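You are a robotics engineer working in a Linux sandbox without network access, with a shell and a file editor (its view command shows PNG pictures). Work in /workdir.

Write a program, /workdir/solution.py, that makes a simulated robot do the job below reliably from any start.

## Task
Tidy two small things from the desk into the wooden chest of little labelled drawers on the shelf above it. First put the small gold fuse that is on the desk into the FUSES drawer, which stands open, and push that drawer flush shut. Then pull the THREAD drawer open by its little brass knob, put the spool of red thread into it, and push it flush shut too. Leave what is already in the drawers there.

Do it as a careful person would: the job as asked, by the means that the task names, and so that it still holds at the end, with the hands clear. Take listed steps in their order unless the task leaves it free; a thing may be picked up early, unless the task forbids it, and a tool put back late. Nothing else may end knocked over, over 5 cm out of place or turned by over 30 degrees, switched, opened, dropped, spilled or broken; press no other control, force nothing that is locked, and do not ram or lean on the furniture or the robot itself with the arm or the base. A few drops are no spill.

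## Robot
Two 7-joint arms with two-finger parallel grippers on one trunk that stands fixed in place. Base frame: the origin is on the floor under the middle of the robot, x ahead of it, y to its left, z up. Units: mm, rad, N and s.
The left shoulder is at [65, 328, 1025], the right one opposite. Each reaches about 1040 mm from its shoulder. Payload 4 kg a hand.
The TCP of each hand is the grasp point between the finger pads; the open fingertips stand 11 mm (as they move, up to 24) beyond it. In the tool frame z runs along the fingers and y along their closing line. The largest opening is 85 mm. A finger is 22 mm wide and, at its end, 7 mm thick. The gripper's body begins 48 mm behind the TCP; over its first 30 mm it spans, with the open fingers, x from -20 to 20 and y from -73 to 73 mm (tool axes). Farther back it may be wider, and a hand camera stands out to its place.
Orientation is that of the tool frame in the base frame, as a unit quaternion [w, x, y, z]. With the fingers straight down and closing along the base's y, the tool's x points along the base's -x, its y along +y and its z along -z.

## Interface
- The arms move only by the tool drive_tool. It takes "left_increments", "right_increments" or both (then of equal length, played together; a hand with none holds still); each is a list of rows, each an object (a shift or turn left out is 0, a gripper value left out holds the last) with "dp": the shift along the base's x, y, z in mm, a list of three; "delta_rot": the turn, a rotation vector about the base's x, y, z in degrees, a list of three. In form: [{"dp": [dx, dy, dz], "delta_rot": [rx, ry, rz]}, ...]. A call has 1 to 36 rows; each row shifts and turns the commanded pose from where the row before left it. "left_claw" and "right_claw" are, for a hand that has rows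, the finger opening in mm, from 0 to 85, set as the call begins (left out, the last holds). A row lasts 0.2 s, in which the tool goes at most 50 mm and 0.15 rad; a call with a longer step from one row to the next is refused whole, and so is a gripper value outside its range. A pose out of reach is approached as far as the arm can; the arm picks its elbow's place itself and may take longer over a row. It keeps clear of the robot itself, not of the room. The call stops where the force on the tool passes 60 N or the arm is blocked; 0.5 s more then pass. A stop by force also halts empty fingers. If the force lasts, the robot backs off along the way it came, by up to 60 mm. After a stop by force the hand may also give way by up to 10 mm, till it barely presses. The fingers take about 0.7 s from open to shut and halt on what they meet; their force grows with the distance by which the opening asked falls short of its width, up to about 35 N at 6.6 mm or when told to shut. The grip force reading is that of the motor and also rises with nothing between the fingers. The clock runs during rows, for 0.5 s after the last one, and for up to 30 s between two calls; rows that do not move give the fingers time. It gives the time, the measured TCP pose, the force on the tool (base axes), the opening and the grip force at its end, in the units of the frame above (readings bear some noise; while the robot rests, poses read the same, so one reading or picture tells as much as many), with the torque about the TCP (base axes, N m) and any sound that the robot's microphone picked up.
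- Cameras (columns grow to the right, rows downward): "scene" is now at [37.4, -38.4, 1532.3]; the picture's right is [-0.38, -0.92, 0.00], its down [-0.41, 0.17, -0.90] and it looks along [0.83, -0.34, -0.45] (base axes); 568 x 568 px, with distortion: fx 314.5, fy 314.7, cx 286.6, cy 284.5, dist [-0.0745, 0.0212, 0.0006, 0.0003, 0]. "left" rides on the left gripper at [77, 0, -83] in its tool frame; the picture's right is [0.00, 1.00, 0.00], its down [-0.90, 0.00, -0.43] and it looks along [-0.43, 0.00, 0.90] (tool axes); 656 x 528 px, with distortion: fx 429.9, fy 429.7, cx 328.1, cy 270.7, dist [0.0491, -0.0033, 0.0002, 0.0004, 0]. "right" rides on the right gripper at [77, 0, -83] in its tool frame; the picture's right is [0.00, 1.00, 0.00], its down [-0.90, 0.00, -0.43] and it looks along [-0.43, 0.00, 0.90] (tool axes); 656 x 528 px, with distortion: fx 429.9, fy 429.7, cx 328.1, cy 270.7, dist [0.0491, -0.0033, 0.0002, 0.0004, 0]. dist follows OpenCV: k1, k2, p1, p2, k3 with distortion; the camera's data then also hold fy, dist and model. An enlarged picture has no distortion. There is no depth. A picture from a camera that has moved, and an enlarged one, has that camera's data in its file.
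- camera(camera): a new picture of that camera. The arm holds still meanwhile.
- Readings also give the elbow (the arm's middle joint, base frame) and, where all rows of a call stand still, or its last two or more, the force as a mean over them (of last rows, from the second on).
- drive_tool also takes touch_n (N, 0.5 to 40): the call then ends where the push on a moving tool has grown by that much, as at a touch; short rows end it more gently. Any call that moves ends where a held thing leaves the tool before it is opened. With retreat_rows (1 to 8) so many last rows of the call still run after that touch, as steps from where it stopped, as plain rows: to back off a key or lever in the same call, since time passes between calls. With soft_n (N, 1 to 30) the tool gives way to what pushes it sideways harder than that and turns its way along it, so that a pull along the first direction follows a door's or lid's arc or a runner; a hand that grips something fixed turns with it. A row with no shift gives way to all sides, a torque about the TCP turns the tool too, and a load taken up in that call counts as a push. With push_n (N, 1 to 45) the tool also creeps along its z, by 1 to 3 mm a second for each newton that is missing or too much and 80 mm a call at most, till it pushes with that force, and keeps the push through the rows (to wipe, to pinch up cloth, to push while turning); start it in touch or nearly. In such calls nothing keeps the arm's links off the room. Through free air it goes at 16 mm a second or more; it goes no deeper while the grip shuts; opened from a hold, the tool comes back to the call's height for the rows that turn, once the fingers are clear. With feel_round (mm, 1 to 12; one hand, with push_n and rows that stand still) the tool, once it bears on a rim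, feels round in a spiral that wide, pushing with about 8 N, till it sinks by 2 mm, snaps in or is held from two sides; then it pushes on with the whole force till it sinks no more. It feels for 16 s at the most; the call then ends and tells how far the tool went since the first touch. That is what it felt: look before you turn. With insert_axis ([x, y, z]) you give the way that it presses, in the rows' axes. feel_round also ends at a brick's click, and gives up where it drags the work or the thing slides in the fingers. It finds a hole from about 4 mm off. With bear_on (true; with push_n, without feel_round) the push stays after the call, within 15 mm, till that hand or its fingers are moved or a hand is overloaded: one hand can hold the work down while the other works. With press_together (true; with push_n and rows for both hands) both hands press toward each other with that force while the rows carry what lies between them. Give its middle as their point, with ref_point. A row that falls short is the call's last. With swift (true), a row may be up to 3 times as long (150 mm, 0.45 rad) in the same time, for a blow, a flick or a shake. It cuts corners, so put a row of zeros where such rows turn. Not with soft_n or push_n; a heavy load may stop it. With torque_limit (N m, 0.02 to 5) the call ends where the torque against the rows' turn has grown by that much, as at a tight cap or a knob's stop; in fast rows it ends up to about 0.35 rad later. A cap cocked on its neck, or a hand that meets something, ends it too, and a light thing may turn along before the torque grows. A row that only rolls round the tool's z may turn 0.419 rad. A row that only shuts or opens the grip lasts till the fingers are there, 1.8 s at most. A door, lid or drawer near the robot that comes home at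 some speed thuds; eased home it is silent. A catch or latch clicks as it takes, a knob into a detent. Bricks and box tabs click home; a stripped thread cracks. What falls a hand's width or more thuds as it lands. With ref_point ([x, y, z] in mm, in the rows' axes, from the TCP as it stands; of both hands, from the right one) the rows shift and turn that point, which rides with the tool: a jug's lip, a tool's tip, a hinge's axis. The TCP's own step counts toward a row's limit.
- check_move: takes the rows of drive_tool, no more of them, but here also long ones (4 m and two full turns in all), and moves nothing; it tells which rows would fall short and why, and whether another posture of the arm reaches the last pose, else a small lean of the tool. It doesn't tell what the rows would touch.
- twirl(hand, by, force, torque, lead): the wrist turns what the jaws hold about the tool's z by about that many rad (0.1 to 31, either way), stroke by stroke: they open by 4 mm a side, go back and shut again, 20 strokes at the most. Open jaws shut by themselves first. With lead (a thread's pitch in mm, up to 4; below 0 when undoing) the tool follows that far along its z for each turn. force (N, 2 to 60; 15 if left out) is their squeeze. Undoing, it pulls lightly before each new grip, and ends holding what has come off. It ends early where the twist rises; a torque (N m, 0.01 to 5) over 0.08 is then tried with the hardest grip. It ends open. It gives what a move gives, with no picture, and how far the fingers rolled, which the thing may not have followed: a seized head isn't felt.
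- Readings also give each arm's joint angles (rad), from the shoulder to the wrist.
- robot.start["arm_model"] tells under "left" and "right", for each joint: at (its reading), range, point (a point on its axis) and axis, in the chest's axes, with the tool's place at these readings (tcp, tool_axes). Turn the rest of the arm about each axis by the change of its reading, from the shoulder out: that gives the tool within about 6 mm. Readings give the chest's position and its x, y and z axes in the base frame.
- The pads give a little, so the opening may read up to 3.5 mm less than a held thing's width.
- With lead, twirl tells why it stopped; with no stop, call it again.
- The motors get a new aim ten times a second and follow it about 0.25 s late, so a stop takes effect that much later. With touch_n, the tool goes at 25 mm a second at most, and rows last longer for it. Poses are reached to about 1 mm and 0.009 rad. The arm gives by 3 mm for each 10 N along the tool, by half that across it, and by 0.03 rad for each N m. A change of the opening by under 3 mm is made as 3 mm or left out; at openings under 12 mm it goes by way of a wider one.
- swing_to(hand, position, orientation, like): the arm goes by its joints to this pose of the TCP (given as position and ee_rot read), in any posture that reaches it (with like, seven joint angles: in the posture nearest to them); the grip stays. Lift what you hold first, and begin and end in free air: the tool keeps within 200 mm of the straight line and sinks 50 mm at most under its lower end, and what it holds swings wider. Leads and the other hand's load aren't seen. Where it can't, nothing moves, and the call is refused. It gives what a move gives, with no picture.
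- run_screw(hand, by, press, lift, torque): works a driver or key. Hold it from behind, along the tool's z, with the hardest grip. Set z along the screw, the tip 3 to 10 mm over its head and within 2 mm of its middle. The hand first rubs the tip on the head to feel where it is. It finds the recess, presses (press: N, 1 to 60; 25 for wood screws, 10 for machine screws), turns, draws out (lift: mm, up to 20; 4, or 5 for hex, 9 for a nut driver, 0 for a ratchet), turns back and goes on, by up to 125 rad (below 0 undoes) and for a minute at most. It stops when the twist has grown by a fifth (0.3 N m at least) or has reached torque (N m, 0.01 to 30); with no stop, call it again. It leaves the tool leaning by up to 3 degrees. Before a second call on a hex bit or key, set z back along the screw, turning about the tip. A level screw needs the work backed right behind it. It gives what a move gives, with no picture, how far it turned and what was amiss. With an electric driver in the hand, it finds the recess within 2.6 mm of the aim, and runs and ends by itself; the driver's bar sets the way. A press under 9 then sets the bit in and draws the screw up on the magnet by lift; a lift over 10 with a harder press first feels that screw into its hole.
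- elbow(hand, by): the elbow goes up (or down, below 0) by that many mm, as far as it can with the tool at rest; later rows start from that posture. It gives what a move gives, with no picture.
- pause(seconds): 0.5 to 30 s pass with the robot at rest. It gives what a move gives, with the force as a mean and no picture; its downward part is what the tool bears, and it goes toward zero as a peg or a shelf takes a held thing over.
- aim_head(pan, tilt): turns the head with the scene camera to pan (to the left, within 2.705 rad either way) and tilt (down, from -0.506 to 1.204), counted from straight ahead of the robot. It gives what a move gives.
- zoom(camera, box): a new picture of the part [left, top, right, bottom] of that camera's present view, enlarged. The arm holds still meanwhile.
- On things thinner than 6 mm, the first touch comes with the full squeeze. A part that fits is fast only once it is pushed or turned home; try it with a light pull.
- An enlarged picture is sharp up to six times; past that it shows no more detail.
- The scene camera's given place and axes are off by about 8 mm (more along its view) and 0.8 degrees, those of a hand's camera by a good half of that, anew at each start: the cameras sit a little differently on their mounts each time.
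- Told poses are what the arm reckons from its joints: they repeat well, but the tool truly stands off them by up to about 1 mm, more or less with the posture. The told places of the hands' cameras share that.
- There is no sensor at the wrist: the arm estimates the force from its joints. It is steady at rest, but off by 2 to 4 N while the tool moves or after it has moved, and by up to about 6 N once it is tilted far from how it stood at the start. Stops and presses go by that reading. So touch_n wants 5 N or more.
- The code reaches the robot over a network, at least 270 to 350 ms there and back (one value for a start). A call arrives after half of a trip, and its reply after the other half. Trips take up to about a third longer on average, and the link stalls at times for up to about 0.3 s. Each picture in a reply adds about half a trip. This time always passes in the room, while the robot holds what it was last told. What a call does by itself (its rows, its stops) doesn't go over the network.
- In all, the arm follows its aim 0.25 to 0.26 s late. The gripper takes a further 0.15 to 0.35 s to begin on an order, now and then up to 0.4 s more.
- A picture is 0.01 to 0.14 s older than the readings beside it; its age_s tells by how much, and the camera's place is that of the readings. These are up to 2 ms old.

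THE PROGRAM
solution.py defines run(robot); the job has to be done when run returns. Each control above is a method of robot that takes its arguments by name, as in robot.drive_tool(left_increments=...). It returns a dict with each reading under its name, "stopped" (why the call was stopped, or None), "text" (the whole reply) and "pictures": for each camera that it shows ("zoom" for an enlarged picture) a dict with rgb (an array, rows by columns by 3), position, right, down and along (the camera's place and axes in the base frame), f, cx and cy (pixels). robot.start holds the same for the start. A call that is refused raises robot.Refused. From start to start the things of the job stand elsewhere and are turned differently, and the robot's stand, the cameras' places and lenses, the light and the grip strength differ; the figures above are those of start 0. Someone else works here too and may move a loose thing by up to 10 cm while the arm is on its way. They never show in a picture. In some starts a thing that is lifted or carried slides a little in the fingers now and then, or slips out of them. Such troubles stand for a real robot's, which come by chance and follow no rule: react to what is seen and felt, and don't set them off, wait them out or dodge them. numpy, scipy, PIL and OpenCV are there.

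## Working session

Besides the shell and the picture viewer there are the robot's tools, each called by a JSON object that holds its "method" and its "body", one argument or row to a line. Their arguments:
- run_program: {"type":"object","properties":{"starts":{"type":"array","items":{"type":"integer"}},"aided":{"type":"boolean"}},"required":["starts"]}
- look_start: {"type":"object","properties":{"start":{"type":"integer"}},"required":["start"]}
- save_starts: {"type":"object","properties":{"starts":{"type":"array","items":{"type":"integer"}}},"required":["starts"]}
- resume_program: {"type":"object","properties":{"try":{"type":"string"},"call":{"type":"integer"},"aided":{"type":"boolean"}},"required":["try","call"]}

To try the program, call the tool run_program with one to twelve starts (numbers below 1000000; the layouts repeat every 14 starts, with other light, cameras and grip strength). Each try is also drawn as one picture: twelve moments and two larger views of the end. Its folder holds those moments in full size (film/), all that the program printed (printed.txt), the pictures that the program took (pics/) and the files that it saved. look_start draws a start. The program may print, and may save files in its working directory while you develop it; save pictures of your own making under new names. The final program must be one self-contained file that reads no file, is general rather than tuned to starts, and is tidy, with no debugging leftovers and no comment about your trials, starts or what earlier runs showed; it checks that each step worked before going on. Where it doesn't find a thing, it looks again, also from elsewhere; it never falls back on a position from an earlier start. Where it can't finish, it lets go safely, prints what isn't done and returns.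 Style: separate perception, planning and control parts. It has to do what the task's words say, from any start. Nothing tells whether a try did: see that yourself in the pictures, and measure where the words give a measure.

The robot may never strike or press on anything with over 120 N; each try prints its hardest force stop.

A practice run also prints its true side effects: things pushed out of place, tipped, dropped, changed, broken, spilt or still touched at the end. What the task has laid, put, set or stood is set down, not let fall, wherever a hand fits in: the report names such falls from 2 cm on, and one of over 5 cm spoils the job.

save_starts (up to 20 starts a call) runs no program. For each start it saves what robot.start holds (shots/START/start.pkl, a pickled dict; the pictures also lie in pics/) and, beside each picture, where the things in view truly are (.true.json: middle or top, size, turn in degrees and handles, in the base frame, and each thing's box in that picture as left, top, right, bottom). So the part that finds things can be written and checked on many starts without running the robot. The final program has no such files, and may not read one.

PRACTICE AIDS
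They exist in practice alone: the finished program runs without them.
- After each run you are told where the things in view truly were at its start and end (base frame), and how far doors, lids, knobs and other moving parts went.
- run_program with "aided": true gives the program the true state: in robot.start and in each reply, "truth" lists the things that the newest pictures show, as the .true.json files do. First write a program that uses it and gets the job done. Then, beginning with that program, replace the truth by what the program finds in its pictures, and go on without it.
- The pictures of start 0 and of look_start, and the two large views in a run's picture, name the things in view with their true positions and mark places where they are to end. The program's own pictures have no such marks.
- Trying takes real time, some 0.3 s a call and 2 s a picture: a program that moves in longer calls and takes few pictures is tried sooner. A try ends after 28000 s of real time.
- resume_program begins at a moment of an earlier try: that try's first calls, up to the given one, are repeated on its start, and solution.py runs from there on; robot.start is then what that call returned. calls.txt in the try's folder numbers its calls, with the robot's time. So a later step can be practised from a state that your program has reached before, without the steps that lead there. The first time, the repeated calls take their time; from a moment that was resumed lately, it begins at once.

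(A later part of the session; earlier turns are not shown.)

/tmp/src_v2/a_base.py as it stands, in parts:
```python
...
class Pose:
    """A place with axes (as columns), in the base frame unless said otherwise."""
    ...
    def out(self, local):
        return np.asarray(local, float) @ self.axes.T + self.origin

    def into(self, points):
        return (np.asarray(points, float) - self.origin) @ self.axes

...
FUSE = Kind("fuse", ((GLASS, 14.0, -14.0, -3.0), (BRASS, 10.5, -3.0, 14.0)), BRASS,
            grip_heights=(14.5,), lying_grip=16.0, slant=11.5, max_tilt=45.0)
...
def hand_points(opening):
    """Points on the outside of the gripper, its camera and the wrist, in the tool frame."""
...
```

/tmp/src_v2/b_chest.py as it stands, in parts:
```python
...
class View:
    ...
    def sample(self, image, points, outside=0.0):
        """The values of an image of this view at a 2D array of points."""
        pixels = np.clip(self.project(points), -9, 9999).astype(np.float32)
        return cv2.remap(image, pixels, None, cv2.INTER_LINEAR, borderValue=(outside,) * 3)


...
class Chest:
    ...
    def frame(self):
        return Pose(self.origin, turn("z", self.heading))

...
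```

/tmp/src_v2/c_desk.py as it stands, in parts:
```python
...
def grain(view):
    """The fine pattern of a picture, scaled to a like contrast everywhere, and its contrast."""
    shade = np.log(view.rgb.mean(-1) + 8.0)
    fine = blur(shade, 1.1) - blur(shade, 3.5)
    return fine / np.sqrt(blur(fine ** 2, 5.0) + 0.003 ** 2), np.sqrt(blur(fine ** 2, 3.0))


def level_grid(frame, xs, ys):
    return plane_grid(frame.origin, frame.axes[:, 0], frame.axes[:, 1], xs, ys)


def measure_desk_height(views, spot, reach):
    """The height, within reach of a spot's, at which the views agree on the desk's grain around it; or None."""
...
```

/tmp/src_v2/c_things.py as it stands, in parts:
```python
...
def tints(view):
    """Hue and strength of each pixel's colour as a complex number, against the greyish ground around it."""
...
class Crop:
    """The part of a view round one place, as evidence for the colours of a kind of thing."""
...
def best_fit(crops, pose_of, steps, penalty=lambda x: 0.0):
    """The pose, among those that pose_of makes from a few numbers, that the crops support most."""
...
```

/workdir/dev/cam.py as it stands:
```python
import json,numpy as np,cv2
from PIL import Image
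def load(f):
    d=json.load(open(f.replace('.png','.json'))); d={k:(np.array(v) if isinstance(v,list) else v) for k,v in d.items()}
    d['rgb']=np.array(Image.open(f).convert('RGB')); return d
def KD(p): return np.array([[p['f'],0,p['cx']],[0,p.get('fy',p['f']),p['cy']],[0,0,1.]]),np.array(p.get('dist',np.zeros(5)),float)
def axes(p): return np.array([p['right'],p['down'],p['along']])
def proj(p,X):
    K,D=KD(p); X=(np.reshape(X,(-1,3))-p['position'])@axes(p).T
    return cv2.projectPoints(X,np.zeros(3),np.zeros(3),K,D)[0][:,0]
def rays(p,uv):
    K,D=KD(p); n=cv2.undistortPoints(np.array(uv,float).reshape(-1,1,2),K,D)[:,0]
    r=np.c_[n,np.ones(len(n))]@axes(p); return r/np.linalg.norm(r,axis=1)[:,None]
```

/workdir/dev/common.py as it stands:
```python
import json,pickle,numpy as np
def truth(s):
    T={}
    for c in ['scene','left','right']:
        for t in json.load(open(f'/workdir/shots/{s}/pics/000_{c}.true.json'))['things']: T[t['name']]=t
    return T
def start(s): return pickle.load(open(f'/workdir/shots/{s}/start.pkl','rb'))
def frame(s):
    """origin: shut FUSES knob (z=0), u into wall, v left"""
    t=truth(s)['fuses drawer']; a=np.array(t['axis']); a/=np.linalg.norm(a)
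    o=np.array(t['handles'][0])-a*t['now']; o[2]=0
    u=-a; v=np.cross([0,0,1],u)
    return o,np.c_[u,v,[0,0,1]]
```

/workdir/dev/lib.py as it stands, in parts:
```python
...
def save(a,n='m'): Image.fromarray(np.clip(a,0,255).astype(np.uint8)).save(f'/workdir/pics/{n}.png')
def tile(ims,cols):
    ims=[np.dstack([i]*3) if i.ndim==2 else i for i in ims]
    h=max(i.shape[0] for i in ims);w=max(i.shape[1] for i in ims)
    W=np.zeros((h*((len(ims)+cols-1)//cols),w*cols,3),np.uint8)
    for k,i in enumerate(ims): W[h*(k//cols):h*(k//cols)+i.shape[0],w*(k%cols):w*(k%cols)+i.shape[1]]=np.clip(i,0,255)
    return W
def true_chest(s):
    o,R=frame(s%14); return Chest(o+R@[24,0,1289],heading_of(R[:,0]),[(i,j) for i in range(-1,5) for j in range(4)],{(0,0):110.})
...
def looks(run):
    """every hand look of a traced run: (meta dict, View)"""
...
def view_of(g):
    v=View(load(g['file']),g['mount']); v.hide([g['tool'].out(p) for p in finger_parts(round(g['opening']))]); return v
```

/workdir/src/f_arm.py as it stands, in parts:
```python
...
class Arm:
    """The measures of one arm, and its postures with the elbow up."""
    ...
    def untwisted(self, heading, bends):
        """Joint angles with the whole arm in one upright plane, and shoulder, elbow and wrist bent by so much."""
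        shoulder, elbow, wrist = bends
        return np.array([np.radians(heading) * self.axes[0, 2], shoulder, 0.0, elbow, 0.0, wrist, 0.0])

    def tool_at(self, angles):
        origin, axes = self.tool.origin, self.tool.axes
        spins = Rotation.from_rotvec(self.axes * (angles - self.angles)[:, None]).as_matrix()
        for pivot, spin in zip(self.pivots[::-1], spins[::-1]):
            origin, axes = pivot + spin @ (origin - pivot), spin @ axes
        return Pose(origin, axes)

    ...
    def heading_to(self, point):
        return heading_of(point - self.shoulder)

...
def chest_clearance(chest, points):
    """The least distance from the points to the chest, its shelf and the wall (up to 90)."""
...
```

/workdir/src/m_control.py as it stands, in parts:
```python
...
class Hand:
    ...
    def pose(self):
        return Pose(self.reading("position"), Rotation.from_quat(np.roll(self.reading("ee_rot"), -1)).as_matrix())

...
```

```bash
cd /workdir && for r in runs/01[0-9]* runs/02[0-9]*; do [ -f $r/trace.txt ] && echo "$(basename $r) $(grep -E '^## survey.*free' $r/trace.txt | sed -E 's/.* z ([0-9.]+) .*/\1/' | awk '{printf "%.1f ", $1-760}') | $(grep '^## cal' $r/trace.txt | sed -E 's/## cal //; s/ +/ /g' | tr '\n' ' ' | cut -c1-150)"; done
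```

```text
010_start14 0.2 1.0  | right [ 1.2 -0.1 -0.3] 0.02 [-2.75, -7.62, -4.03, 0.17, -0.31, 0.12] 
010_start21 -0.5 0.2  | right [ 0.6 -0.5 0.4] 0.04 [-0.68, 2.0, 5.61, -0.73, -0.03, 0.1] 
011_start17 -0.2 0.2  | right [ 0.3 -0.1 0.3] -0.03 [-3.05, 7.07, -6.23, -0.48, 0.02, -0.01] 
011_start8 0.2 0.8 0.5 1.0 1.0 1.2 1.2 1.2  | left [ 1.2 -0.2 -0.1] 0.06 [-1.26, -4.63, 5.65, -0.53, 0.13, 0.27] 
012_start16 -0.2 0.0  | right [0.1 0.8 0.3] -0.07 [-0.32, 1.71, -8.67, -0.2, -0.01, 0.24] 
012_start8 0.5 -0.2  | left [ 1.2 -0.1 -0.2] 0.06 [-1.26, -4.75, 5.62, -0.54, 0.15, 0.27] right [ 2.2 -1.1 -0.8] 0.1 [-0.4, 4.83, 6.9, 0.28, 0.11, -0.21] 
012_start9 0.0 -0.2  | left [ 0.8 -1. 0.2] 0.1 [-0.94, 2.85, 3.53, 0.31, -0.21, 0.24] right [ 0.9 -0.6 0.1] 0.02 [-4.69, 2.2, -4.75, -0.08, 0.24, 0.25] 
013_start19 0.8 0.0  | right [ 0.1 -0.2 -0.6] -0.01 [2.81, -1.11, -4.32, 0.16, 0.46, -0.47] 
013_start25 -0.2 -0.2  | right [0.8 0. 0.4] -0.02 [0.25, -1.49, -1.22, -0.33, 0.22, -0.14] 
015_start10 0.2 0.5  | right [ 1.8 0.2 -0.7] 0.02 [-4.44, 2.32, 1.38, -0.43, 0.1, 0.14] 
015_start12 -0.5 -1.0  | left [-1.3 0.8 1.7] -0.05 [3.48, -3.5, -0.63, 0.47, 0.73, -0.17] 
015_start13 0.5 0.2  | left [ 1. -0.9 -0.9] 0.09 [2.37, 1.51, 3.23, -0.45, -0.05, 0.54] 
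015_start30 0.2 -0.2  | right [ 0.9 0.1 -1.2] 0.02 [-1.75, -0.22, 2.39, -0.09, 0.16, 0.31] 
015_start35 1.5 0.2  | right [-0.4 -0.5 0.5] 0.01 [-0.29, 2.3, 5.47, -0.06, 0.16, -0.11] 
015_start6 -0.2 0.2  | right [ 1.6 0.2 -0.3] 0.02 [1.17, -3.01, 2.67, 0.03, 0.13, -0.35] 
016_start37 0.0 0.2 0.0 0.2 0.2 0.5  | left [ 1.6 -0.2 -0.8] 0.06 [2.68, 0.17, 1.97, 0.18, 0.03, 0.59] right [ 1.2 0.1 -0.2] 0.03 [0.03, -0.92, -3.46, 0.19, -0.04, -0.05] 
016_start38 0.2 0.2  | right [ 0.9 0. -0.2] -0.0 [2.68, 2.58, -2.39, 1.15, 0.51, -0.38] 
016_start40 0.8 0.8 -0.2 0.5 0.2 0.8  | left [ 1.7 0.4 -0.7] -0.06 [7.05, -3.5, 6.83, 0.35, -0.16, 0.06] 
017_start38 0.2 0.5 0.0 0.5 0.2 0.0  | right [ 1.1 0.3 -0.1] -0.01 [2.8, 2.73, -2.54, 1.15, 0.52, -0.37] 
017_start44 -0.8 -0.8  | right [-0.4 -1.6 1.2] 0.18 [-3.35, 0.41, -1.73, -0.64, 0.27, 0.42] 
017_start50 0.5 0.8 1.2 -0.5 0.2 0.2  | left [ 1.7 1. -0.9] -0.13 [0.69, 2.92, -2.75, -0.18, -0.3, 0.07] right [-0.1 0.2 -0.2] -0.11 [-2.79, 1.67, -3.96, -0.04, -0.16, 0.16] 
018_start48 1.0  | right [ 0.9 0.3 -0.6] -0.06 [2.86, 2.97, 7.69, -0.52, 0.64, -0.42] 
018_start49 0.0 0.0 0.0 1.5  | right [ 0.6 -1.6 0.7] 0.13 [1.92, -1.44, -0.68, 0.19, -0.14, 0.22] 
018_start55 0.5 0.8 0.2 0.2  | left [ 1.3 -1.1 0.1] 0.05 [0.58, 4.13, -1.37, -0.0, 0.57, -0.42] 
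019_start48 1.2  | right [ 1. 0.4 -0.7] -0.02 [3.07, 2.94, 7.54, -0.52, 0.62, -0.45] 
019_start53 0.0  | right [1.2 0.2 0.1] 0.0 [-0.11, -2.64, 1.99, -0.12, 0.5, 0.31] 
019_start64 0.2  | left [ 0.4 -0.7 0.4] 0.08 [6.1, 4.99, 0.14, -0.05, 0.25, -0.11] 
020_start48 1.5 -1.5 -1.5  | right [ 1. 0.4 -0.8] -0.04 [3.1, 2.85, 7.43, -0.52, 0.61, -0.44] 
020_start53 -0.2 0.0 -0.2  | right [1.2 0.2 0.1] -0.02 [-0.27, -2.58, 1.94, -0.11, 0.53, 0.32] 
020_start64 0.0 0.0  | left [ 0.5 -0.8 0.4] 0.07 [5.93, 5.04, 0.07, -0.05, 0.27, -0.09] 
022_start51 0.2 -0.2 -0.5  | left [0.9 0.3 0.3] -0.02 [1.49, -1.25, 2.16, 0.23, -0.31, 0.28] right [ 1.2 1.5 -1.2] -0.11 [0.29, -1.13, 0.11, 0.08, -0.08, 0.21] 
022_start53 0.2 0.0 -0.2  | right [0.9 0.1 0.2] -0.01 [-0.23, -2.78, 2.19, -0.13, 0.51, 0.31] 
022_start64 -0.5 0.5 0.5  | left [ 0.7 -0.6 0.6] 0.06 [6.15, 5.27, 0.14, -0.06, 0.26, -0.1] right [ 1.9 -0.7 -0.6] 0.0 [-5.45, -2.0, -1.5, -0.33, -0.06, 0.31] 
023_start70 0.8 2.0 0.2 1.0 1.2 2.0 1.0  | right [ 2.2 1.3 -2.6] 0.02 [-1.26, 2.31, -3.98, 0.18, 0.38, -0.32] right [ 2.7 1.8 -2.3] -0.02 [-0.92, 2.51, -4.07, 0.15, 0.39, -0.29] 
023_start73 -0.8  | right [-0.4 0.2 1. ] -0.07 [-0.6, -0.79, -4.63, -0.09, -0.46, -0.11] right [-0.7 0.3 1. ] -0.08 [-0.41, -0.96, -4.47, -0.08, -0.46, -0.12] 
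023_start75 0.0 -0.2 -0.2 0.0 0.0 0.2 0.0  | right [ 0.1 -0.1 -0. ] -0.04 [-0.29, 0.68, 2.65, 0.07, 0.04, -0.23] 
023_start80 -0.8 -0.8 -0.8 -1.0 -1.0 -0.5  | right [-0.4 0.2 0.8] -0.04 [-2.09, -0.75, 0.66, -0.31, -0.12, 0.28] 
024_start70 0.2 1.0 0.2 1.5 1.5 1.5  | right [ 2.5 1.5 -2.9] -0.02 [-1.43, 2.3, -4.34, 0.18, 0.4, -0.29] 
024_start71 0.2 0.2  | left [ 1.2 -0.2 0.3] 0.01 [-1.37, -0.1, -0.08, 0.28, 0.17, -0.39] left [ 1. -0. 0.3] 0.01 [-1.35, -0.3, 0.0, 0.29, 0.17, -0.39] 
024_start79 0.5 -0.2 -0.2 0.0 0.0 0.0  | left [ 1. -0.2 -0.3] 0.0 [-0.1, -2.82, -11.93, -0.06, 0.42, -0.38] right [ 1.4 0.1 -0.6] -0.02 [0.79, 4.12, -2.09, -0.0, 0.02, 0.49] 
024_start82 -3.0 -4.5 -4.2 -4.0 -2.5 -3.8 -3.0 -3.2  | left [0.5 0.6 0.8] -0.07 [6.32, -0.47, -4.15, -0.36, 0.23, -0.02] 
```

```bash
cd /workdir && sed -n '30,80p' dev/lib.py; python3 - <<'E'
import pickle
m=pickle.load(open('/workdir/runs/024_start82/meta.pkl','rb'))
for g in m['groups'][:22]: print(g['n'],g['by'],g['tool'][0].round())
E
```

```text
    A=np.array([[0,1,0],[-.9031,0,-.4294],[-.4294,0,.9031]]).T
    R=v.told.axes@A.T; return Pose(v.told.origin-R@[77,0,-83],R)
def hview(f,mount,w=85):
    v=View(load(f),mount); v.hide([tool_of(v).out(p) for p in finger_parts(w)]); return v
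def looks(run):
    """every hand look of a traced run: (meta dict, View)"""
    m=pickle.load(open(f'/workdir/runs/{run}/meta.pkl','rb'))
    calls=[int(l.split()[0]) for l in open(f'/workdir/runs/{run}/trace.txt') if len(l.split())>1 and l.split()[1] in('camera','zoom')]
    F=dict(zip(calls,[f for f in sorted(glob.glob(f'/workdir/runs/{run}/pics/*.png')) if '/000_' not in f]))
    for g in m['groups']:
        g['file']=F[g['n']]; g['tool']=Pose(*g['tool']); g['chest']=Chest(*g['chest'])
        if g['hold']: K=FUSE if g['hold'][0]=='fuse' else SPOOL; g['hold']=Hold(K,Pose(*g['hold'][1:]),0)
        yield g
def view_of(g):
    v=View(load(g['file']),g['mount']); v.hide([g['tool'].out(p) for p in finger_parts(round(g['opening']))]); return v
29 ['g', 'check_opening', '<genexpr>'] [ 740.  257. 1383.]
32 ['g', 'look_inside', '<genexpr>'] [ 812.  276. 1328.]
35 ['locate', 'likely_spots', '<genexpr>'] [ 461.  339. 1147.]
37 ['g', 'survey', '<genexpr>'] [483. 369. 976.]
39 ['g', 'survey', '<genexpr>'] [522. 481. 977.]
41 ['g', 'survey', '<genexpr>'] [641. 477. 967.]
44 ['g', 'survey', '<genexpr>'] [620. 364. 967.]
49 ['put_away', 'g', 'pick_up'] [680. 428. 848.]
61 ['g', 'survey', '<genexpr>'] [465. 366. 984.]
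63 ['g', 'survey', '<genexpr>'] [503. 478. 984.]
65 ['g', 'survey', '<genexpr>'] [621. 475. 974.]
68 ['g', 'survey', '<genexpr>'] [600. 361. 974.]
70 ['g', 'survey', '<genexpr>'] [378. 300. 987.]
72 ['g', 'survey', '<genexpr>'] [418. 416. 985.]
74 ['g', 'survey', '<genexpr>'] [560. 402. 974.]
77 ['g', 'survey', '<genexpr>'] [531. 290. 974.]
79 ['g', 'choose_grip', '<genexpr>'] [557. 180. 973.]
81 ['g', 'choose_grip', '<genexpr>'] [559.  90. 964.]
86 ['g', 'choose_grip', '<genexpr>'] [547. 615. 964.]
88 ['g', 'choose_grip', '<genexpr>'] [548. 525. 972.]
94 ['put_away', 'g', 'pick_up'] [604. 339. 839.]
98 ['g', 'survey', '<genexpr>'] [378. 300. 985.]
```

```bash
cd /workdir && cat > dev/t18.py <<'E'
from lib import *
run=sys.argv[1]; ns=list(map(int,sys.argv[2].split(',')))
G=[g for g in looks(run) if g['n'] in ns]; V=[view_of(g) for g in G]
t=np.array(G[0]['truth']['plug fuse']['centre'])
spot=np.r_[t[:2],760]
print('all',measure_desk_height(V,spot,10))
span=np.arange(-130.,130,2.5); gr=[grain(v)[0] for v in V]
for i,j in combinations(range(4),2):
    def ag(z):
        p=level_grid(Pose(np.r_[spot[:2],z],np.eye(3)),span,span); return np.mean(V[i].sample(gr[i],p)*V[j].sample(gr[j],p))
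    zs=np.arange(745,775,.25); a=[ag(z) for z in zs]
    p=level_grid(Pose(spot,np.eye(3)),np.arange(-130.,130,1),np.arange(-130.,130,1))
    print(i,j,zs[np.argmax(a)],round(max(a),2),'base',(V[j].pose().origin-V[i].pose().origin).round(),'shift at 760',np.round(cv2.phaseCorrelate(V[i].sample(gr[i],p),V[j].sample(gr[j],p))[0],2))
crops=[Crop(v,tints(v),FUSE,t) for v in V]
s=best_fit(crops,lambda x:Pose(t+x,np.eye(3)),[3,3,3]); print('free z',s.pose.origin-t,s.likeness)
for c in crops: print(best_fit([c],lambda x:Pose(t+[*x,0],np.eye(3)),[3,3]).pose.origin-t)
save(tile([v.rgb for v in V],2))
print(json.load(open(G[0]['file'][:-4]+'.json')))
E
cd dev; python3 t18.py 024_start82 37,39,41,44
```

```text
all 757.0
0 1 756.75 0.65 base [ 20. 113.  -0.] shift at 760 [1.34 0.2 ]
0 2 755.75 0.18 base [156. 108.  -9.] shift at 760 [3.49 0.88]
0 3 757.75 0.58 base [137.  -4. -10.] shift at 760 [0.53 1.2 ]
1 2 759.25 0.22 base [137.  -5.  -9.] shift at 760 [2.21 0.55]
1 3 758.0 0.57 base [ 117. -117.  -10.] shift at 760 [-1.02  1.  ]
2 3 751.5 0.47 base [ -19. -112.   -0.] shift at 760 [-3.06  0.52]
free z [ 0.82 -0.63 -2.71] 0.82858247
[-0.3  -1.39  0.  ]
[-0.39 -0.67  0.  ]
[-0.24  1.42  0.  ]
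[ 0.14 -1.14  0.  ]
{'position': [488.5, 370.2, 1089.0], 'right': [0.2006, -0.9796, -0.0029], 'down': [-0.9492, -0.1936, -0.248], 'along': [0.2424, 0.0524, -0.9688], 'f': 429.9, 'cx': 328.1, 'cy': 270.7, 'fy': 429.7, 'dist': [0.0491, -0.0033, 0.0002, 0.0004, 0], 'model': 'radial', 'age_s': 0.085}
```

View /workdir/pics/m.png

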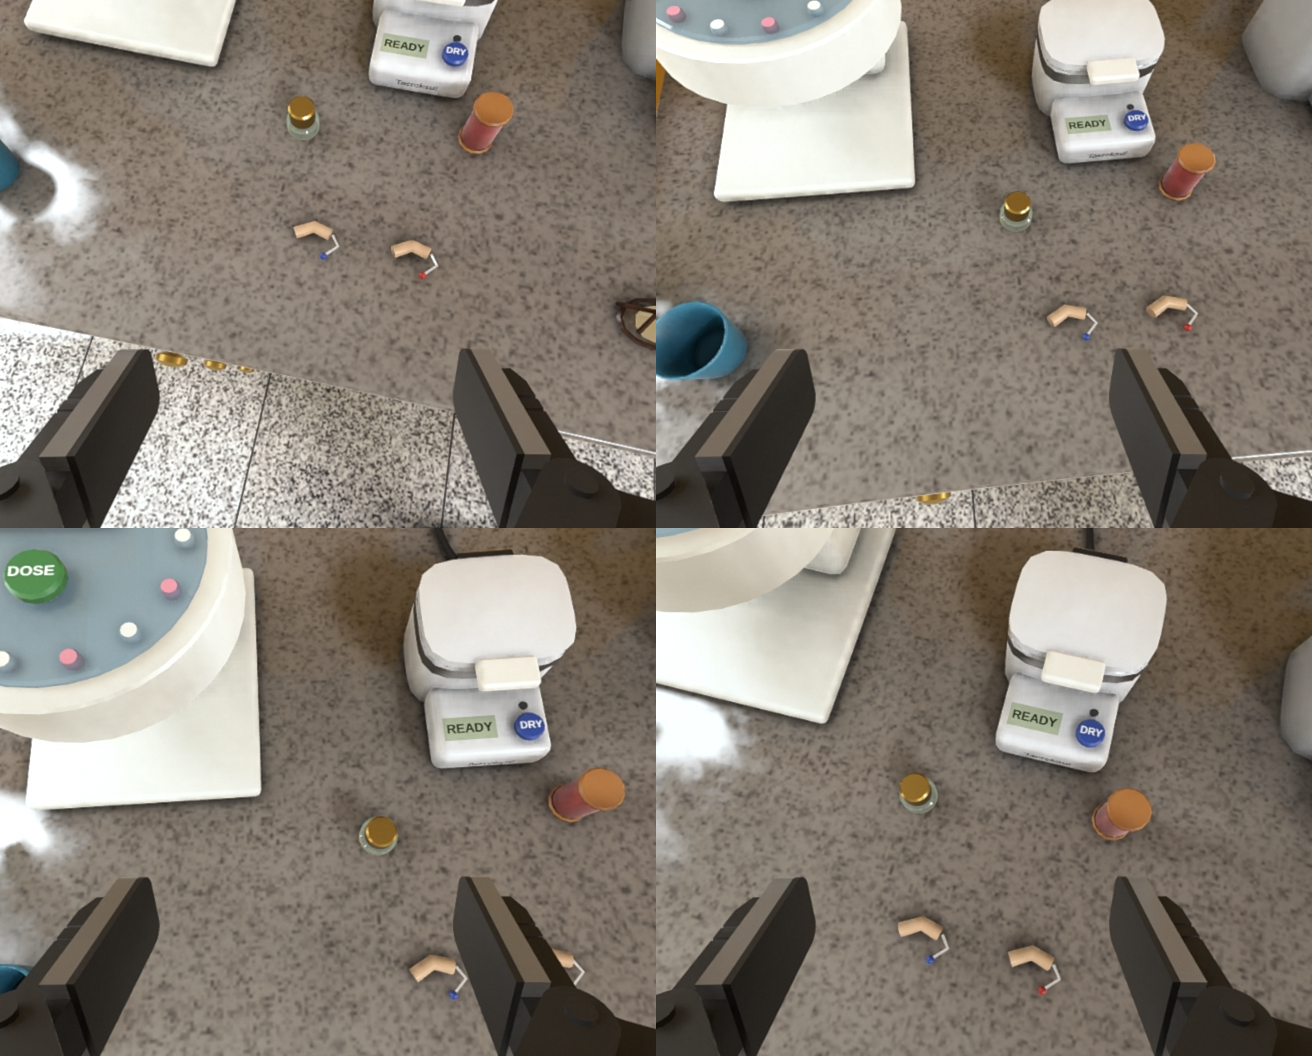

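```bash
cd /workdir && cat > dev/t19.py <<'E'
from lib import *
G=[g for g in looks('024_start82') if 'pick_up' in g['by'] or 155<g['n']<165]
print([g['n'] for g in G])
save(tile([view_of(g).rgb for g in G[3:5]],2))
E
cd dev; python3 t19.py; grep -nE "^1(4[4-9]|5[0-9]) " ../runs/024_start82/trace.txt | cut -c1-150
```

```text
[49, 94, 122, 150, 162, 164, 183, 256, 291, 325]
182:144 camera {'camera': 'left'}
183:145 swing l 0  t 489.5 [544.1, 425.5, 1168.3] F [0.0, 1.9, 0.9] op 85.1 q [-0.2, -0.1, 0.0, 2.3, -0.0, -0.3, 0.0] elz 1441  dq 2.16 off 0.01 dt 9.
184:146 swing l 0  t 496.5 [603.7, 339.2, 973.7] F [0.7, -1.2, 0.8] op 85.1 q [0.1, 0.5, -0.0, 1.5, 0.3, 1.0, 2.1] elz 1394  dq 2.06 off 0.01 dt 7.0
186:148 drive l 1 {'left_claw': 44.0} t 499.0 [603.7, 339.3, 974.1] F [0.7, -1.3, 0.8] op 44.8 q [0.1, 0.5, -0.0, 1.5, 0.3, 1.0, 2.1] elz 1394  
187:149 drive l 27 {'touch_n': 7.0} t 505.2 [603.3, 339.9, 839.2] F [-0.3, 0.1, 1.0] op 44.8 q [0.1, 0.7, 0.0, 1.7, 0.3, 0.7, 2.0] elz 1354  
188:150 camera {'camera': 'left'}
190:151 drive l 1  t 506.9 [608.8, 341.4, 840.3] F [-0.3, 0.2, 1.4] op 44.8 q [0.1, 0.7, 0.0, 1.6, 0.3, 0.7, 2.0] elz 1352  
191:152 drive l 1  t 507.9 [607.3, 342.4, 838.9] F [1.0, 0.3, 1.3] op 44.8 q [0.1, 0.7, 0.0, 1.6, 0.3, 0.7, 1.9] elz 1351  
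192:153 drive l 11 {'touch_n': 7.0} t 511.0 [607.5, 342.1, 784.6] F [1.1, 0.5, 1.0] op 44.8 q [0.1, 0.8, 0.0, 1.7, 0.4, 0.6, 1.9] elz 1325  
193:154 drive l 1 {'left_claw': 0.0} t 513.1 [607.8, 341.8, 786.0] F [1.3, -0.5, 4.0] op 27.4 q [0.1, 0.8, 0.0, 1.7, 0.4, 0.6, 1.9] elz 1326  
194:155 drive l 4  t 514.8 [606.8, 342.5, 829.4] F [-1.1, -0.2, -0.9] op 27.4 q [0.1, 0.7, 0.0, 1.7, 0.4, 0.7, 1.9] elz 1348  
195:156 drive l 1 {'left_claw': 42.0} t 516.4 [606.8, 342.3, 829.3] F [-1.2, -0.3, -0.7] op 42.2 q [0.1, 0.7, 0.0, 1.7, 0.4, 0.7, 1.9] elz 1348  
196:157 drive l 1 {'left_claw': 0.0} t 518.1 [606.8, 342.3, 829.3] F [-1.2, -0.4, -0.7] op 0.0 q [0.1, 0.7, 0.0, 1.7, 0.4, 0.7, 1.9] elz 1348  
198:158 pause {'seconds': 0.5}
199:159 drive l 13  t 522.9 [607.0, 341.8, 976.0] F [-0.5, 0.8, 0.2] op 0.0 q [0.1, 0.5, -0.0, 1.5, 0.3, 1.0, 2.1] elz 1393  
```

View /workdir/pics/m.png

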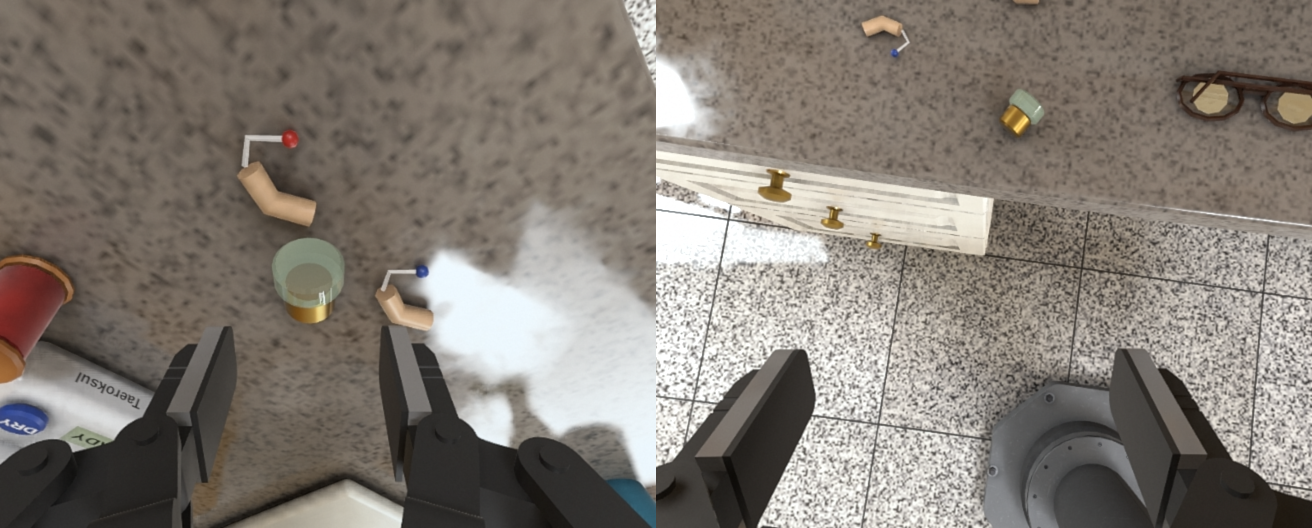

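```bash
cd /workdir && cat > dev/t20.py <<'E'
from lib import *
for b in ((-0.15,2.3,-0.25),(-0.25,1.95,0.25),(0.05,2.1,-0.25),(-0.05,1.8,0.25),(0.1,2.05,-0.25),(0.0,1.75,0.25)):
    s=pickle.load(open('/workdir/shots/0/start.pkl','rb')); a=Arm(s,'right'); P=a.tool_at(a.untwisted(0,b)); out=[]
    for lay in range(14):
        c=true_chest(lay); side='left' if np.linalg.norm(Arm(s,'left').shoulder-c.origin)<np.linalg.norm(a.shoulder-c.origin) else 'right'
        A=Arm(s,side); p=A.tool_at(A.untwisted(A.heading_to(c.origin),b)); out.append((int(c.frame.into(p.origin)[0]),int(chest_clearance(c,p.out(hand_points(85))))))
    print(b,P.origin.round(),round(np.degrees(np.arcsin(-P.axes[2,2]))),out[::2])
E
cd dev; python3 t20.py
```

```text
(-0.15, 2.3, -0.25) [ 553. -329. 1169.] 19 [(-296, 90), (-225, 90), (-378, 90), (-245, 90), (-400, 90), (-399, 90), (-378, 90)]
(-0.25, 1.95, 0.25) [ 555. -329. 1278.] 22 [(-294, 90), (-223, 79), (-376, 90), (-243, 90), (-399, 90), (-397, 90), (-376, 90)]
(0.05, 2.1, -0.25) [ 637. -329. 1173.] 19 [(-227, 90), (-143, 39), (-294, 90), (-167, 62), (-321, 90), (-319, 90), (-294, 90)]
(-0.05, 1.8, 0.25) [ 630. -329. 1260.] 25 [(-233, 90), (-150, 5), (-302, 90), (-174, 38), (-328, 90), (-325, 90), (-302, 90)]
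(0.1, 2.05, -0.25) [ 658. -329. 1171.] 19 [(-209, 90), (-123, 20), (-273, 90), (-148, 44), (-301, 90), (-299, 90), (-273, 90)]
(0.0, 1.75, 0.25) [ 651. -329. 1261.] 25 [(-215, 90), (-130, 0), (-281, 90), (-154, 17), (-308, 90), (-305, 90), (-281, 90)]
```

```bash
cd /workdir && ls src dev && wc -l src/*.py && cat dev/build.sh && grep -n "shift) > 5.0" src/p_job.py
```

```text
dev:
aside.py
ba.py
build.sh
cam.py
clean_v1.txt
collect.py
common.py
ed.py
explib.py
falsecheck.py
kin.py
lib.py
main.py
mont.py
moved.py
slip.py
sum.sh
t1.py
t10.py
t11.py
t12.py
t13.py
t14.py
t15.py
t16.py
t17.py
t18.py
t19.py
t2.py
t20.py
t3.py
t4.py
t5.py
t6.py
t7.py
t8.py
t9.py
tr.sh
trace.py
x_swing.py

src:
a_base.py
b_chest.py
c_desk.py
c_things.py
f_arm.py
g_plan.py
m_control.py
p_job.py
  203 src/a_base.py
  312 src/b_chest.py
  127 src/c_desk.py
  191 src/c_things.py
  316 src/f_arm.py
  208 src/g_plan.py
  183 src/m_control.py
  337 src/p_job.py
 1877 total
#!/bin/bash
cd /workdir; cat src/[a-z]_*.py dev/trace.py "$@" > solution.py; python3 -m py_compile solution.py
204:            if seen.likeness < 0.4 or np.linalg.norm(shift) > 5.0:
```

```bash
cd /workdir && cat src/p_job.py
```

```text
# ======================================================================================
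# The job
# ======================================================================================

FLUSH, WORKING_OPENING = 1.0, 110.0
HOVER, TOUCH = 55.0, 7.0
ATTEMPTS = 10
FAULTS = (Trouble, ValueError, cv2.error)       # the last two where a picture defeats a fit


@dataclass
class Site:
    """A thing on the desk, with the map round it and the views that this was made from."""
    kind: Kind
    thing: Pose
    desk: DeskMap
    views: list


class Job:
    def __init__(self, robot):
        self.link = Link(robot)
        self.head = Head(self.link)
        self.hands = [Hand(self.link, side) for side in ("left", "right")]
        self.hand = None        # the hand at work
        self.chest = None
        self.cells = {}         # of the drawers, by their words
        self.first_looks = {}   # into the open drawers, by their words
        self.desk_z = None
        self.last_grip = None
        self.blocked = []       # poses of grips that the hand could not get down to

    # ---- the chest

    def find_chest(self, words):
        """Take the arms out of the view, look round with the head for the chest, and read its labels."""
        for hand in self.hands:
            hand.swing(hand.park_pose, hand.park_posture)
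        pan, tilt = np.degrees(self.link.start["head pan, tilt"])
        for turned, tilted in [(0, 10), (0, tilt), (35, 10), (-35, 10), (75, 10), (-75, 10), (0, -10)]:
            rough = guess_chest(self.head.look(np.clip(pan + turned, -150, 150), tilted))
            if rough is None:
                continue
            labels = np.array([rough.slot(cell).origin for cell in rough.cells])
            view = self.head.look(heading_of(labels.mean(0)), tilted)
            around = [label + rough.frame.axes @ [0.0, *(CELL * side)] for label in labels for side in (-1.5, 1.5)]
            view = self.head.enlarge(view, np.array(around))
            chest = guess_chest(view)
            if chest is not None and all(fit_chest([view], chest, reach) for reach in (15.0, 6.0)):
                cells = read_drawers(view, chest, words)
                if len(cells) == len(words):
                    self.chest, self.cells = chest, cells
                    return
        raise Trouble("the chest with the drawers " + " and ".join(words) + " was not found")

    def put_hand_to_work(self, cell):
        """Choose the hand nearer to a drawer, and measure the chest and the camera's mount with it."""
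        chest = self.chest
        hand, idle = sorted(self.hands, key=lambda hand: np.linalg.norm(hand.arm.shoulder - chest.slot(cell).origin))
        if hand is self.hand:
            return
        self.park()
        self.hand, hand.arm.idle_arm = hand, idle.middle_line
        views = list(hand.views_from(chest, label_viewpoints(hand.arm, chest, cell)))
        for view in views:
            if fit_chest([view], chest, 32.0):
                break
        if len(views) < 3 or not all(fit_chest(views, chest, reach) for reach in (15.0, 5.0)):
            raise Trouble(f"the {hand.side} hand's camera did not make out the chest")

    def park(self):
        if self.hand is not None:
            self.hand.travel(self.chest, self.hand.park_pose)
            self.hand = None

    def check_opening(self, word):
        """Measure how far the drawer stands out, and make sure of its label."""
        cell = self.cells[word]
        for view in self.hand.views_from(self.chest, drawer_viewpoints(self.hand.arm, self.chest, cell)):
            opening, corners = measure_opening(view, self.chest, cell) or (None, None)
            if opening is not None and word_likeness(view, corners, word) > LEGIBLE:
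                self.chest.openings[cell] = opening if opening >= FLUSH else 0.0
                return self.chest.openings[cell]
        raise Trouble(f"the label of the {word} drawer was not seen")

    def go_before_knob(self, word, pose, finger_opening):
        self.hand.set_opening(finger_opening)
        if not self.hand.travel(self.chest, pose):
            raise Trouble(f"the knob of the {word} drawer is out of reach")

    def leave_knob(self):
        self.hand.move([self.hand.pose.shifted(-45.0 * self.chest.frame.axes[:, 0])], within=ROUGHLY)
        self.hand.set_opening(WIDE_OPEN)

    def pull_open(self, word):
        """Pull a drawer out by its knob, unless it stands open."""
        chest, cell = self.chest, self.cells[word]
        self.put_hand_to_work(cell)
        hand, opening = self.hand, self.check_opening(word)
        for force in (20.0, 30.0, 40.0):
            if opening > WORKING_OPENING - 8.0:
                return
            self.go_before_knob(word, knob_grip(chest, cell, opening + 55.0), 46.0)
            if not hand.drive([knob_grip(chest, cell, opening)], step=5.0, touch_n=12.0):
                hand.set_opening(0.0)
                if abs(hand.opening - 2 * KNOB_RADIUS) < 6.0:
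                    start, outward = hand.pose, -chest.frame.axes[:, 0]
                    hand.drive([start.shifted((WORKING_OPENING - opening) * outward)], step=5.0, touch_n=force)
                    chest.openings[cell] = opening + (hand.pose.origin - start.origin) @ outward
                hand.set_opening(46.0)
            self.leave_knob()
            opening = self.check_opening(word)
        if opening < WORKING_OPENING - 20.0:
            raise Trouble(f"the {word} drawer does not open")

    def push_shut(self, word):
        """Ease a drawer home with the fingertips on its knob, till it is seen to be flush."""
        self.put_hand_to_work(self.cells[word])
        hand, chest, cell = self.hand, self.chest, self.cells[word]
        for force in (12.0, 25.0, 40.0):
            opening = chest.openings[cell]
            self.go_before_knob(word, knob_touch(chest, cell, opening + 25.0), 0.0)
            hand.move([knob_touch(chest, cell, opening + 8.0)], within=1.0)
            if not hand.drive([knob_touch(chest, cell, min(opening, 7.0))], step=5.0, touch_n=force):
                hand.drive([knob_touch(chest, cell, -4.0 - 0.35 * force)], step=0.5, touch_n=force)
            fingertips = hand.pose.out([0.0, 0.0, fingertip(0.0)])
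            chest.openings[cell] = max(0.0, -chest.slot(cell).into(fingertips)[0] - KNOB_LENGTH)
            self.leave_knob()
            if self.check_opening(word) < FLUSH:
                return
        raise Trouble(f"the {word} drawer stands {chest.openings[cell]:.0f} mm out")

    # ---- the desk

    def likely_spots(self, kind, focus):
        """Spots on the desk where a thing seems to be, found by looking about from the focus outward."""
        hand, chest, sightings = self.hand, self.chest, []
        for count, view in enumerate(hand.views_from(chest, search_viewpoints(hand.arm, chest, focus))):
            sightings += [sighting for sighting in find_things(view, kind, focus[2], focus, 800.0)
                          if -DESK_DEPTH < chest.frame.into(sighting.pose.origin)[0] < DRAWER_LENGTH]
            sightings.sort(key=lambda sighting: sighting.promise)
            while sightings and sightings[-1].promise > (GOOD_PROMISE if count < 2 else FAIR_PROMISE):
                yield np.r_[sightings.pop().pose.origin[:2], focus[2]]

    def survey(self, kind, spot):
        """Look closely at a spot on the desk; gives the site of the thing there, or None."""
        hand, chest = self.hand, self.chest
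        for _ in range(2):
            views = list(hand.views_from(chest, survey_viewpoints(hand.arm, chest, spot, CLOSE_EYES)))
            desk_z = measure_desk_height(views, spot, DESK_Z_RANGE if self.desk_z is None else 6.0)
            thing = desk_z and locate_near(views, kind, np.r_[spot[:2], desk_z], 160.0)
            if thing is None:
                return None
            aimed_at, spot = spot, np.r_[thing.origin[:2], desk_z]
            if np.linalg.norm((spot - aimed_at)[:2]) < 50.0:
                break
        desk = DeskMap(views, Pose(spot, chest.frame.axes), thing.out(kind.points()))
        if desk.stands_free < 0.4:
            return None
        self.desk_z = desk_z
        return Site(kind, thing, desk, views)

    def locate(self, kind, focus, last_seen_there):
        """Find a thing on the desk, beginning at the focus; gives its site, or None."""
        focus, tried = np.r_[focus[:2], self.desk_z or USUAL_DESK_Z], []
        for spot in chain([focus] if last_seen_there else [], self.likely_spots(kind, focus)):
            if sum(np.linalg.norm(spot - other) < 45.0 for other in tried) < 2:
                site = self.survey(kind, spot)
                if site is not None:
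                    return site
                tried.append(spot)
        return None

    def choose_grip(self, site, drawer_pitch):
        """Bring the hand over the thing for the best grip; in a narrow place, look from the sides first."""
        hand, chest, frame = self.hand, self.chest, site.desk.frame

        def grips():
            return plan_grips(hand.arm, chest, site.desk, site.kind, site.thing, drawer_pitch, self.blocked)

        best = next(grips(), None)
        if best is not None and (best.clearance < 10.0 or not best.for_drawer):
            site.views += hand.views_from(chest, survey_viewpoints(hand.arm, chest, frame.origin, SIDE_EYES))
            site.desk = DeskMap(site.views, frame, site.thing.out(site.kind.points()))
        for grip in islice(grips(), 15):
            if hand.travel(chest, grip.high) and hand.can_follow([grip.pose]):
                return grip
        raise Trouble(f"the {site.kind.name} is out of reach")

    def lower_onto(self, grip, pose):
        if self.hand.drive([pose], step=5.0, touch_n=TOUCH):
            self.blocked.append(grip.pose)
            raise Missed(f"the hand met something on its way down to the {grip.hold.kind.name}", pose.origin)

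    def pick_up(self, site, grip):
        """Go down on the thing from above, looking at it once more on the way; take it and lift it."""
        hand, kind = self.hand, site.kind
        try:
            hand.set_opening(grip.opening)
            self.lower_onto(grip, grip.pose.shifted(HOVER * UP))
            view = hand.look()
            seen = fit_resting([view], [tints(view)], kind, [site.thing])
            shift = seen.pose.origin - site.thing.origin
            if seen.likeness < 0.4 or np.linalg.norm(shift) > 5.0:
                raise Missed(f"the {kind.name} is no longer where it was", site.thing.origin)
            self.last_grip = replace(grip, pose=grip.pose.shifted(shift))
            hand.move([self.last_grip.pose.shifted(HOVER * UP)], within=1.0)
            self.lower_onto(grip, self.last_grip.pose)
            if not hand.close_on(grip.hold):
                hand.set_opening(grip.opening)
                raise Missed(f"the fingers did not close on the {kind.name}", site.thing.origin)
            hand.rise_to(grip.high)
        except Missed:
            hand.rise_to(grip.high)
            raise

    def set_down(self, options):
        """Stand the held thing on the desk by the first of the pairs of poses (high, low) that is in reach."""
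        hand, hold = self.hand, self.hand.hold
        for high, low in options:
            if hand.travel(self.chest, high) and hand.can_follow([low]):
                try:
                    hand.move([low.shifted(25.0 * UP)], step=15.0)
                    hand.drive([low.shifted(-2.0 * UP)], step=1.5, touch_n=TOUCH)
                    hand.set_opening(2 * hold.kind.radius + 8.0)
                finally:
                    hand.rise_to(high)
                return low.out(hold.pose.origin)
        raise Trouble(f"no place was found to set the {hold.kind.name} down")

    # ---- the inside of a drawer

    def put_in(self, word, spools):
        """Carry the held thing over the drawer, lower it as far as the hand goes in, and let it go."""
        hand, chest, hold = self.hand, self.chest, self.hand.hold
        for placing in islice(plan_placings(hand.arm, chest, self.cells[word], spools, lambda pitch: hold), 0, 200, 20):
            if hand.travel(chest, placing.front) and hand.can_follow([placing.over, placing.low]):
                try:
                    hand.move([placing.over], step=15.0, within=1.0)
                    hand.drive([placing.low.shifted(-8.0 * UP)], step=1.5, touch_n=TOUCH)
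                    hand.set_opening(hold.release_opening)
                finally:
                    hand.rise_to(placing.over)
                    hand.move([placing.front], step=15.0, within=ROUGHLY)
                return
        raise Trouble(f"the hand does not reach into the {word} drawer")

    def look_inside(self, word):
        """A view down into an open drawer, always from the same place."""
        hand, chest = self.hand, self.chest
        hand.set_opening(WIDE_OPEN)
        for view in hand.views_from(chest, inside_viewpoints(hand.arm, chest, self.cells[word])):
            return view
        raise Trouble(f"the inside of the {word} drawer cannot be seen")

    def has_gained(self, word):
        """Whether something has come into an open drawer since the first look into it."""
        view, cell = self.look_inside(word), self.cells[word]
        first = self.first_looks.setdefault(word, view)
        return changed_area(first, view, self.chest.drawer(cell), self.chest.openings[cell]) > THING_AREA

    def put_away(self, kind, word):
        """Fetch a thing from the desk, again if it gets away, till it is in the open drawer."""
        self.pull_open(word)
        if self.has_gained(word):
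            return
        hand, chest, cell = self.hand, self.chest, self.cells[word]
        drawer = chest.drawer(cell)
        spools = standing_spools(self.first_looks[word], drawer)
        model = next(plan_placings(hand.arm, chest, cell, spools,
                                   lambda pitch: standing_hold(kind, pitch, kind.grip_heights[0])), None)
        if model is None:
            raise Trouble(f"there is no room for the {kind.name} in the {word} drawer")
        focus, seen, let_go_inside = chest.slot(cell).out([-DESK_DEPTH / 2, 100.0, 0.0]), False, False
        for _ in range(ATTEMPTS):
            hand.set_opening(WIDE_OPEN)
            site = self.locate(kind, focus, seen)
            if site is None:
                if let_go_inside:
                    return
                raise Trouble(f"the {kind.name} was not found on the desk")
            try:
                seen, let_go_inside = True, False
                grip = self.choose_grip(site, model.pitch)
                self.pick_up(site, grip)
                if not grip.for_drawer:
                    focus = self.set_down(plan_moves_aside(hand.arm, chest, site.desk, grip, model.pitch))
                    continue
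                self.put_in(word, spools)
                focus, let_go_inside = drawer.origin, True
            except Missed as missed:
                print(f"Trying again: {missed}.")
                focus = missed.place
                if np.linalg.norm(focus - drawer.origin) > 250.0:
                    continue
                x, y, _ = drawer.into(focus)
                let_go_inside = x > DRAWER_WALL and abs(y) < DRAWER_HALF_WIDTH
            if self.has_gained(word):
                return
        raise Trouble(f"the {kind.name} got away too often")

    def withdraw(self):
        """Stand what is still held where it was taken, and take the hand away."""
        if self.hand is not None and self.hand.hold is not None:
            self.set_down([(self.last_grip.high, self.last_grip.pose)])
        self.park()


def attempt(job, step, arguments):
    """Do a step; if it goes wrong, take the hand away and do it once more."""
    try:
        step(*arguments)
    except FAULTS as fault:
        print(f"Starting the step anew: {fault}.")
        job.withdraw()
        step(*arguments)


def run(robot):
    job = Job(robot)
    steps = [("find the chest of drawers", job.find_chest, [["FUSES", "THREAD"]]),
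             ("put the fuse into the FUSES drawer", job.put_away, [FUSE, "FUSES"]),
             ("push the FUSES drawer shut", job.push_shut, ["FUSES"]),
             ("pull the THREAD drawer open and put the spool into it", job.put_away, [SPOOL, "THREAD"]),
             ("push the THREAD drawer shut", job.push_shut, ["THREAD"])]
    for done, (_, step, arguments) in enumerate(steps):
        try:
            attempt(job, step, arguments)
        except FAULTS as fault:
            print(f"Stopped: {fault}. Not done: " + "; ".join(name for name, _, _ in steps[done:]) + ".")
            break
    else:
        print("The fuse and the spool are in their drawers, and both drawers are shut.")
    try:
        job.withdraw()
    except FAULTS as fault:
        print(f"The hand could not be put away: {fault}.")
```

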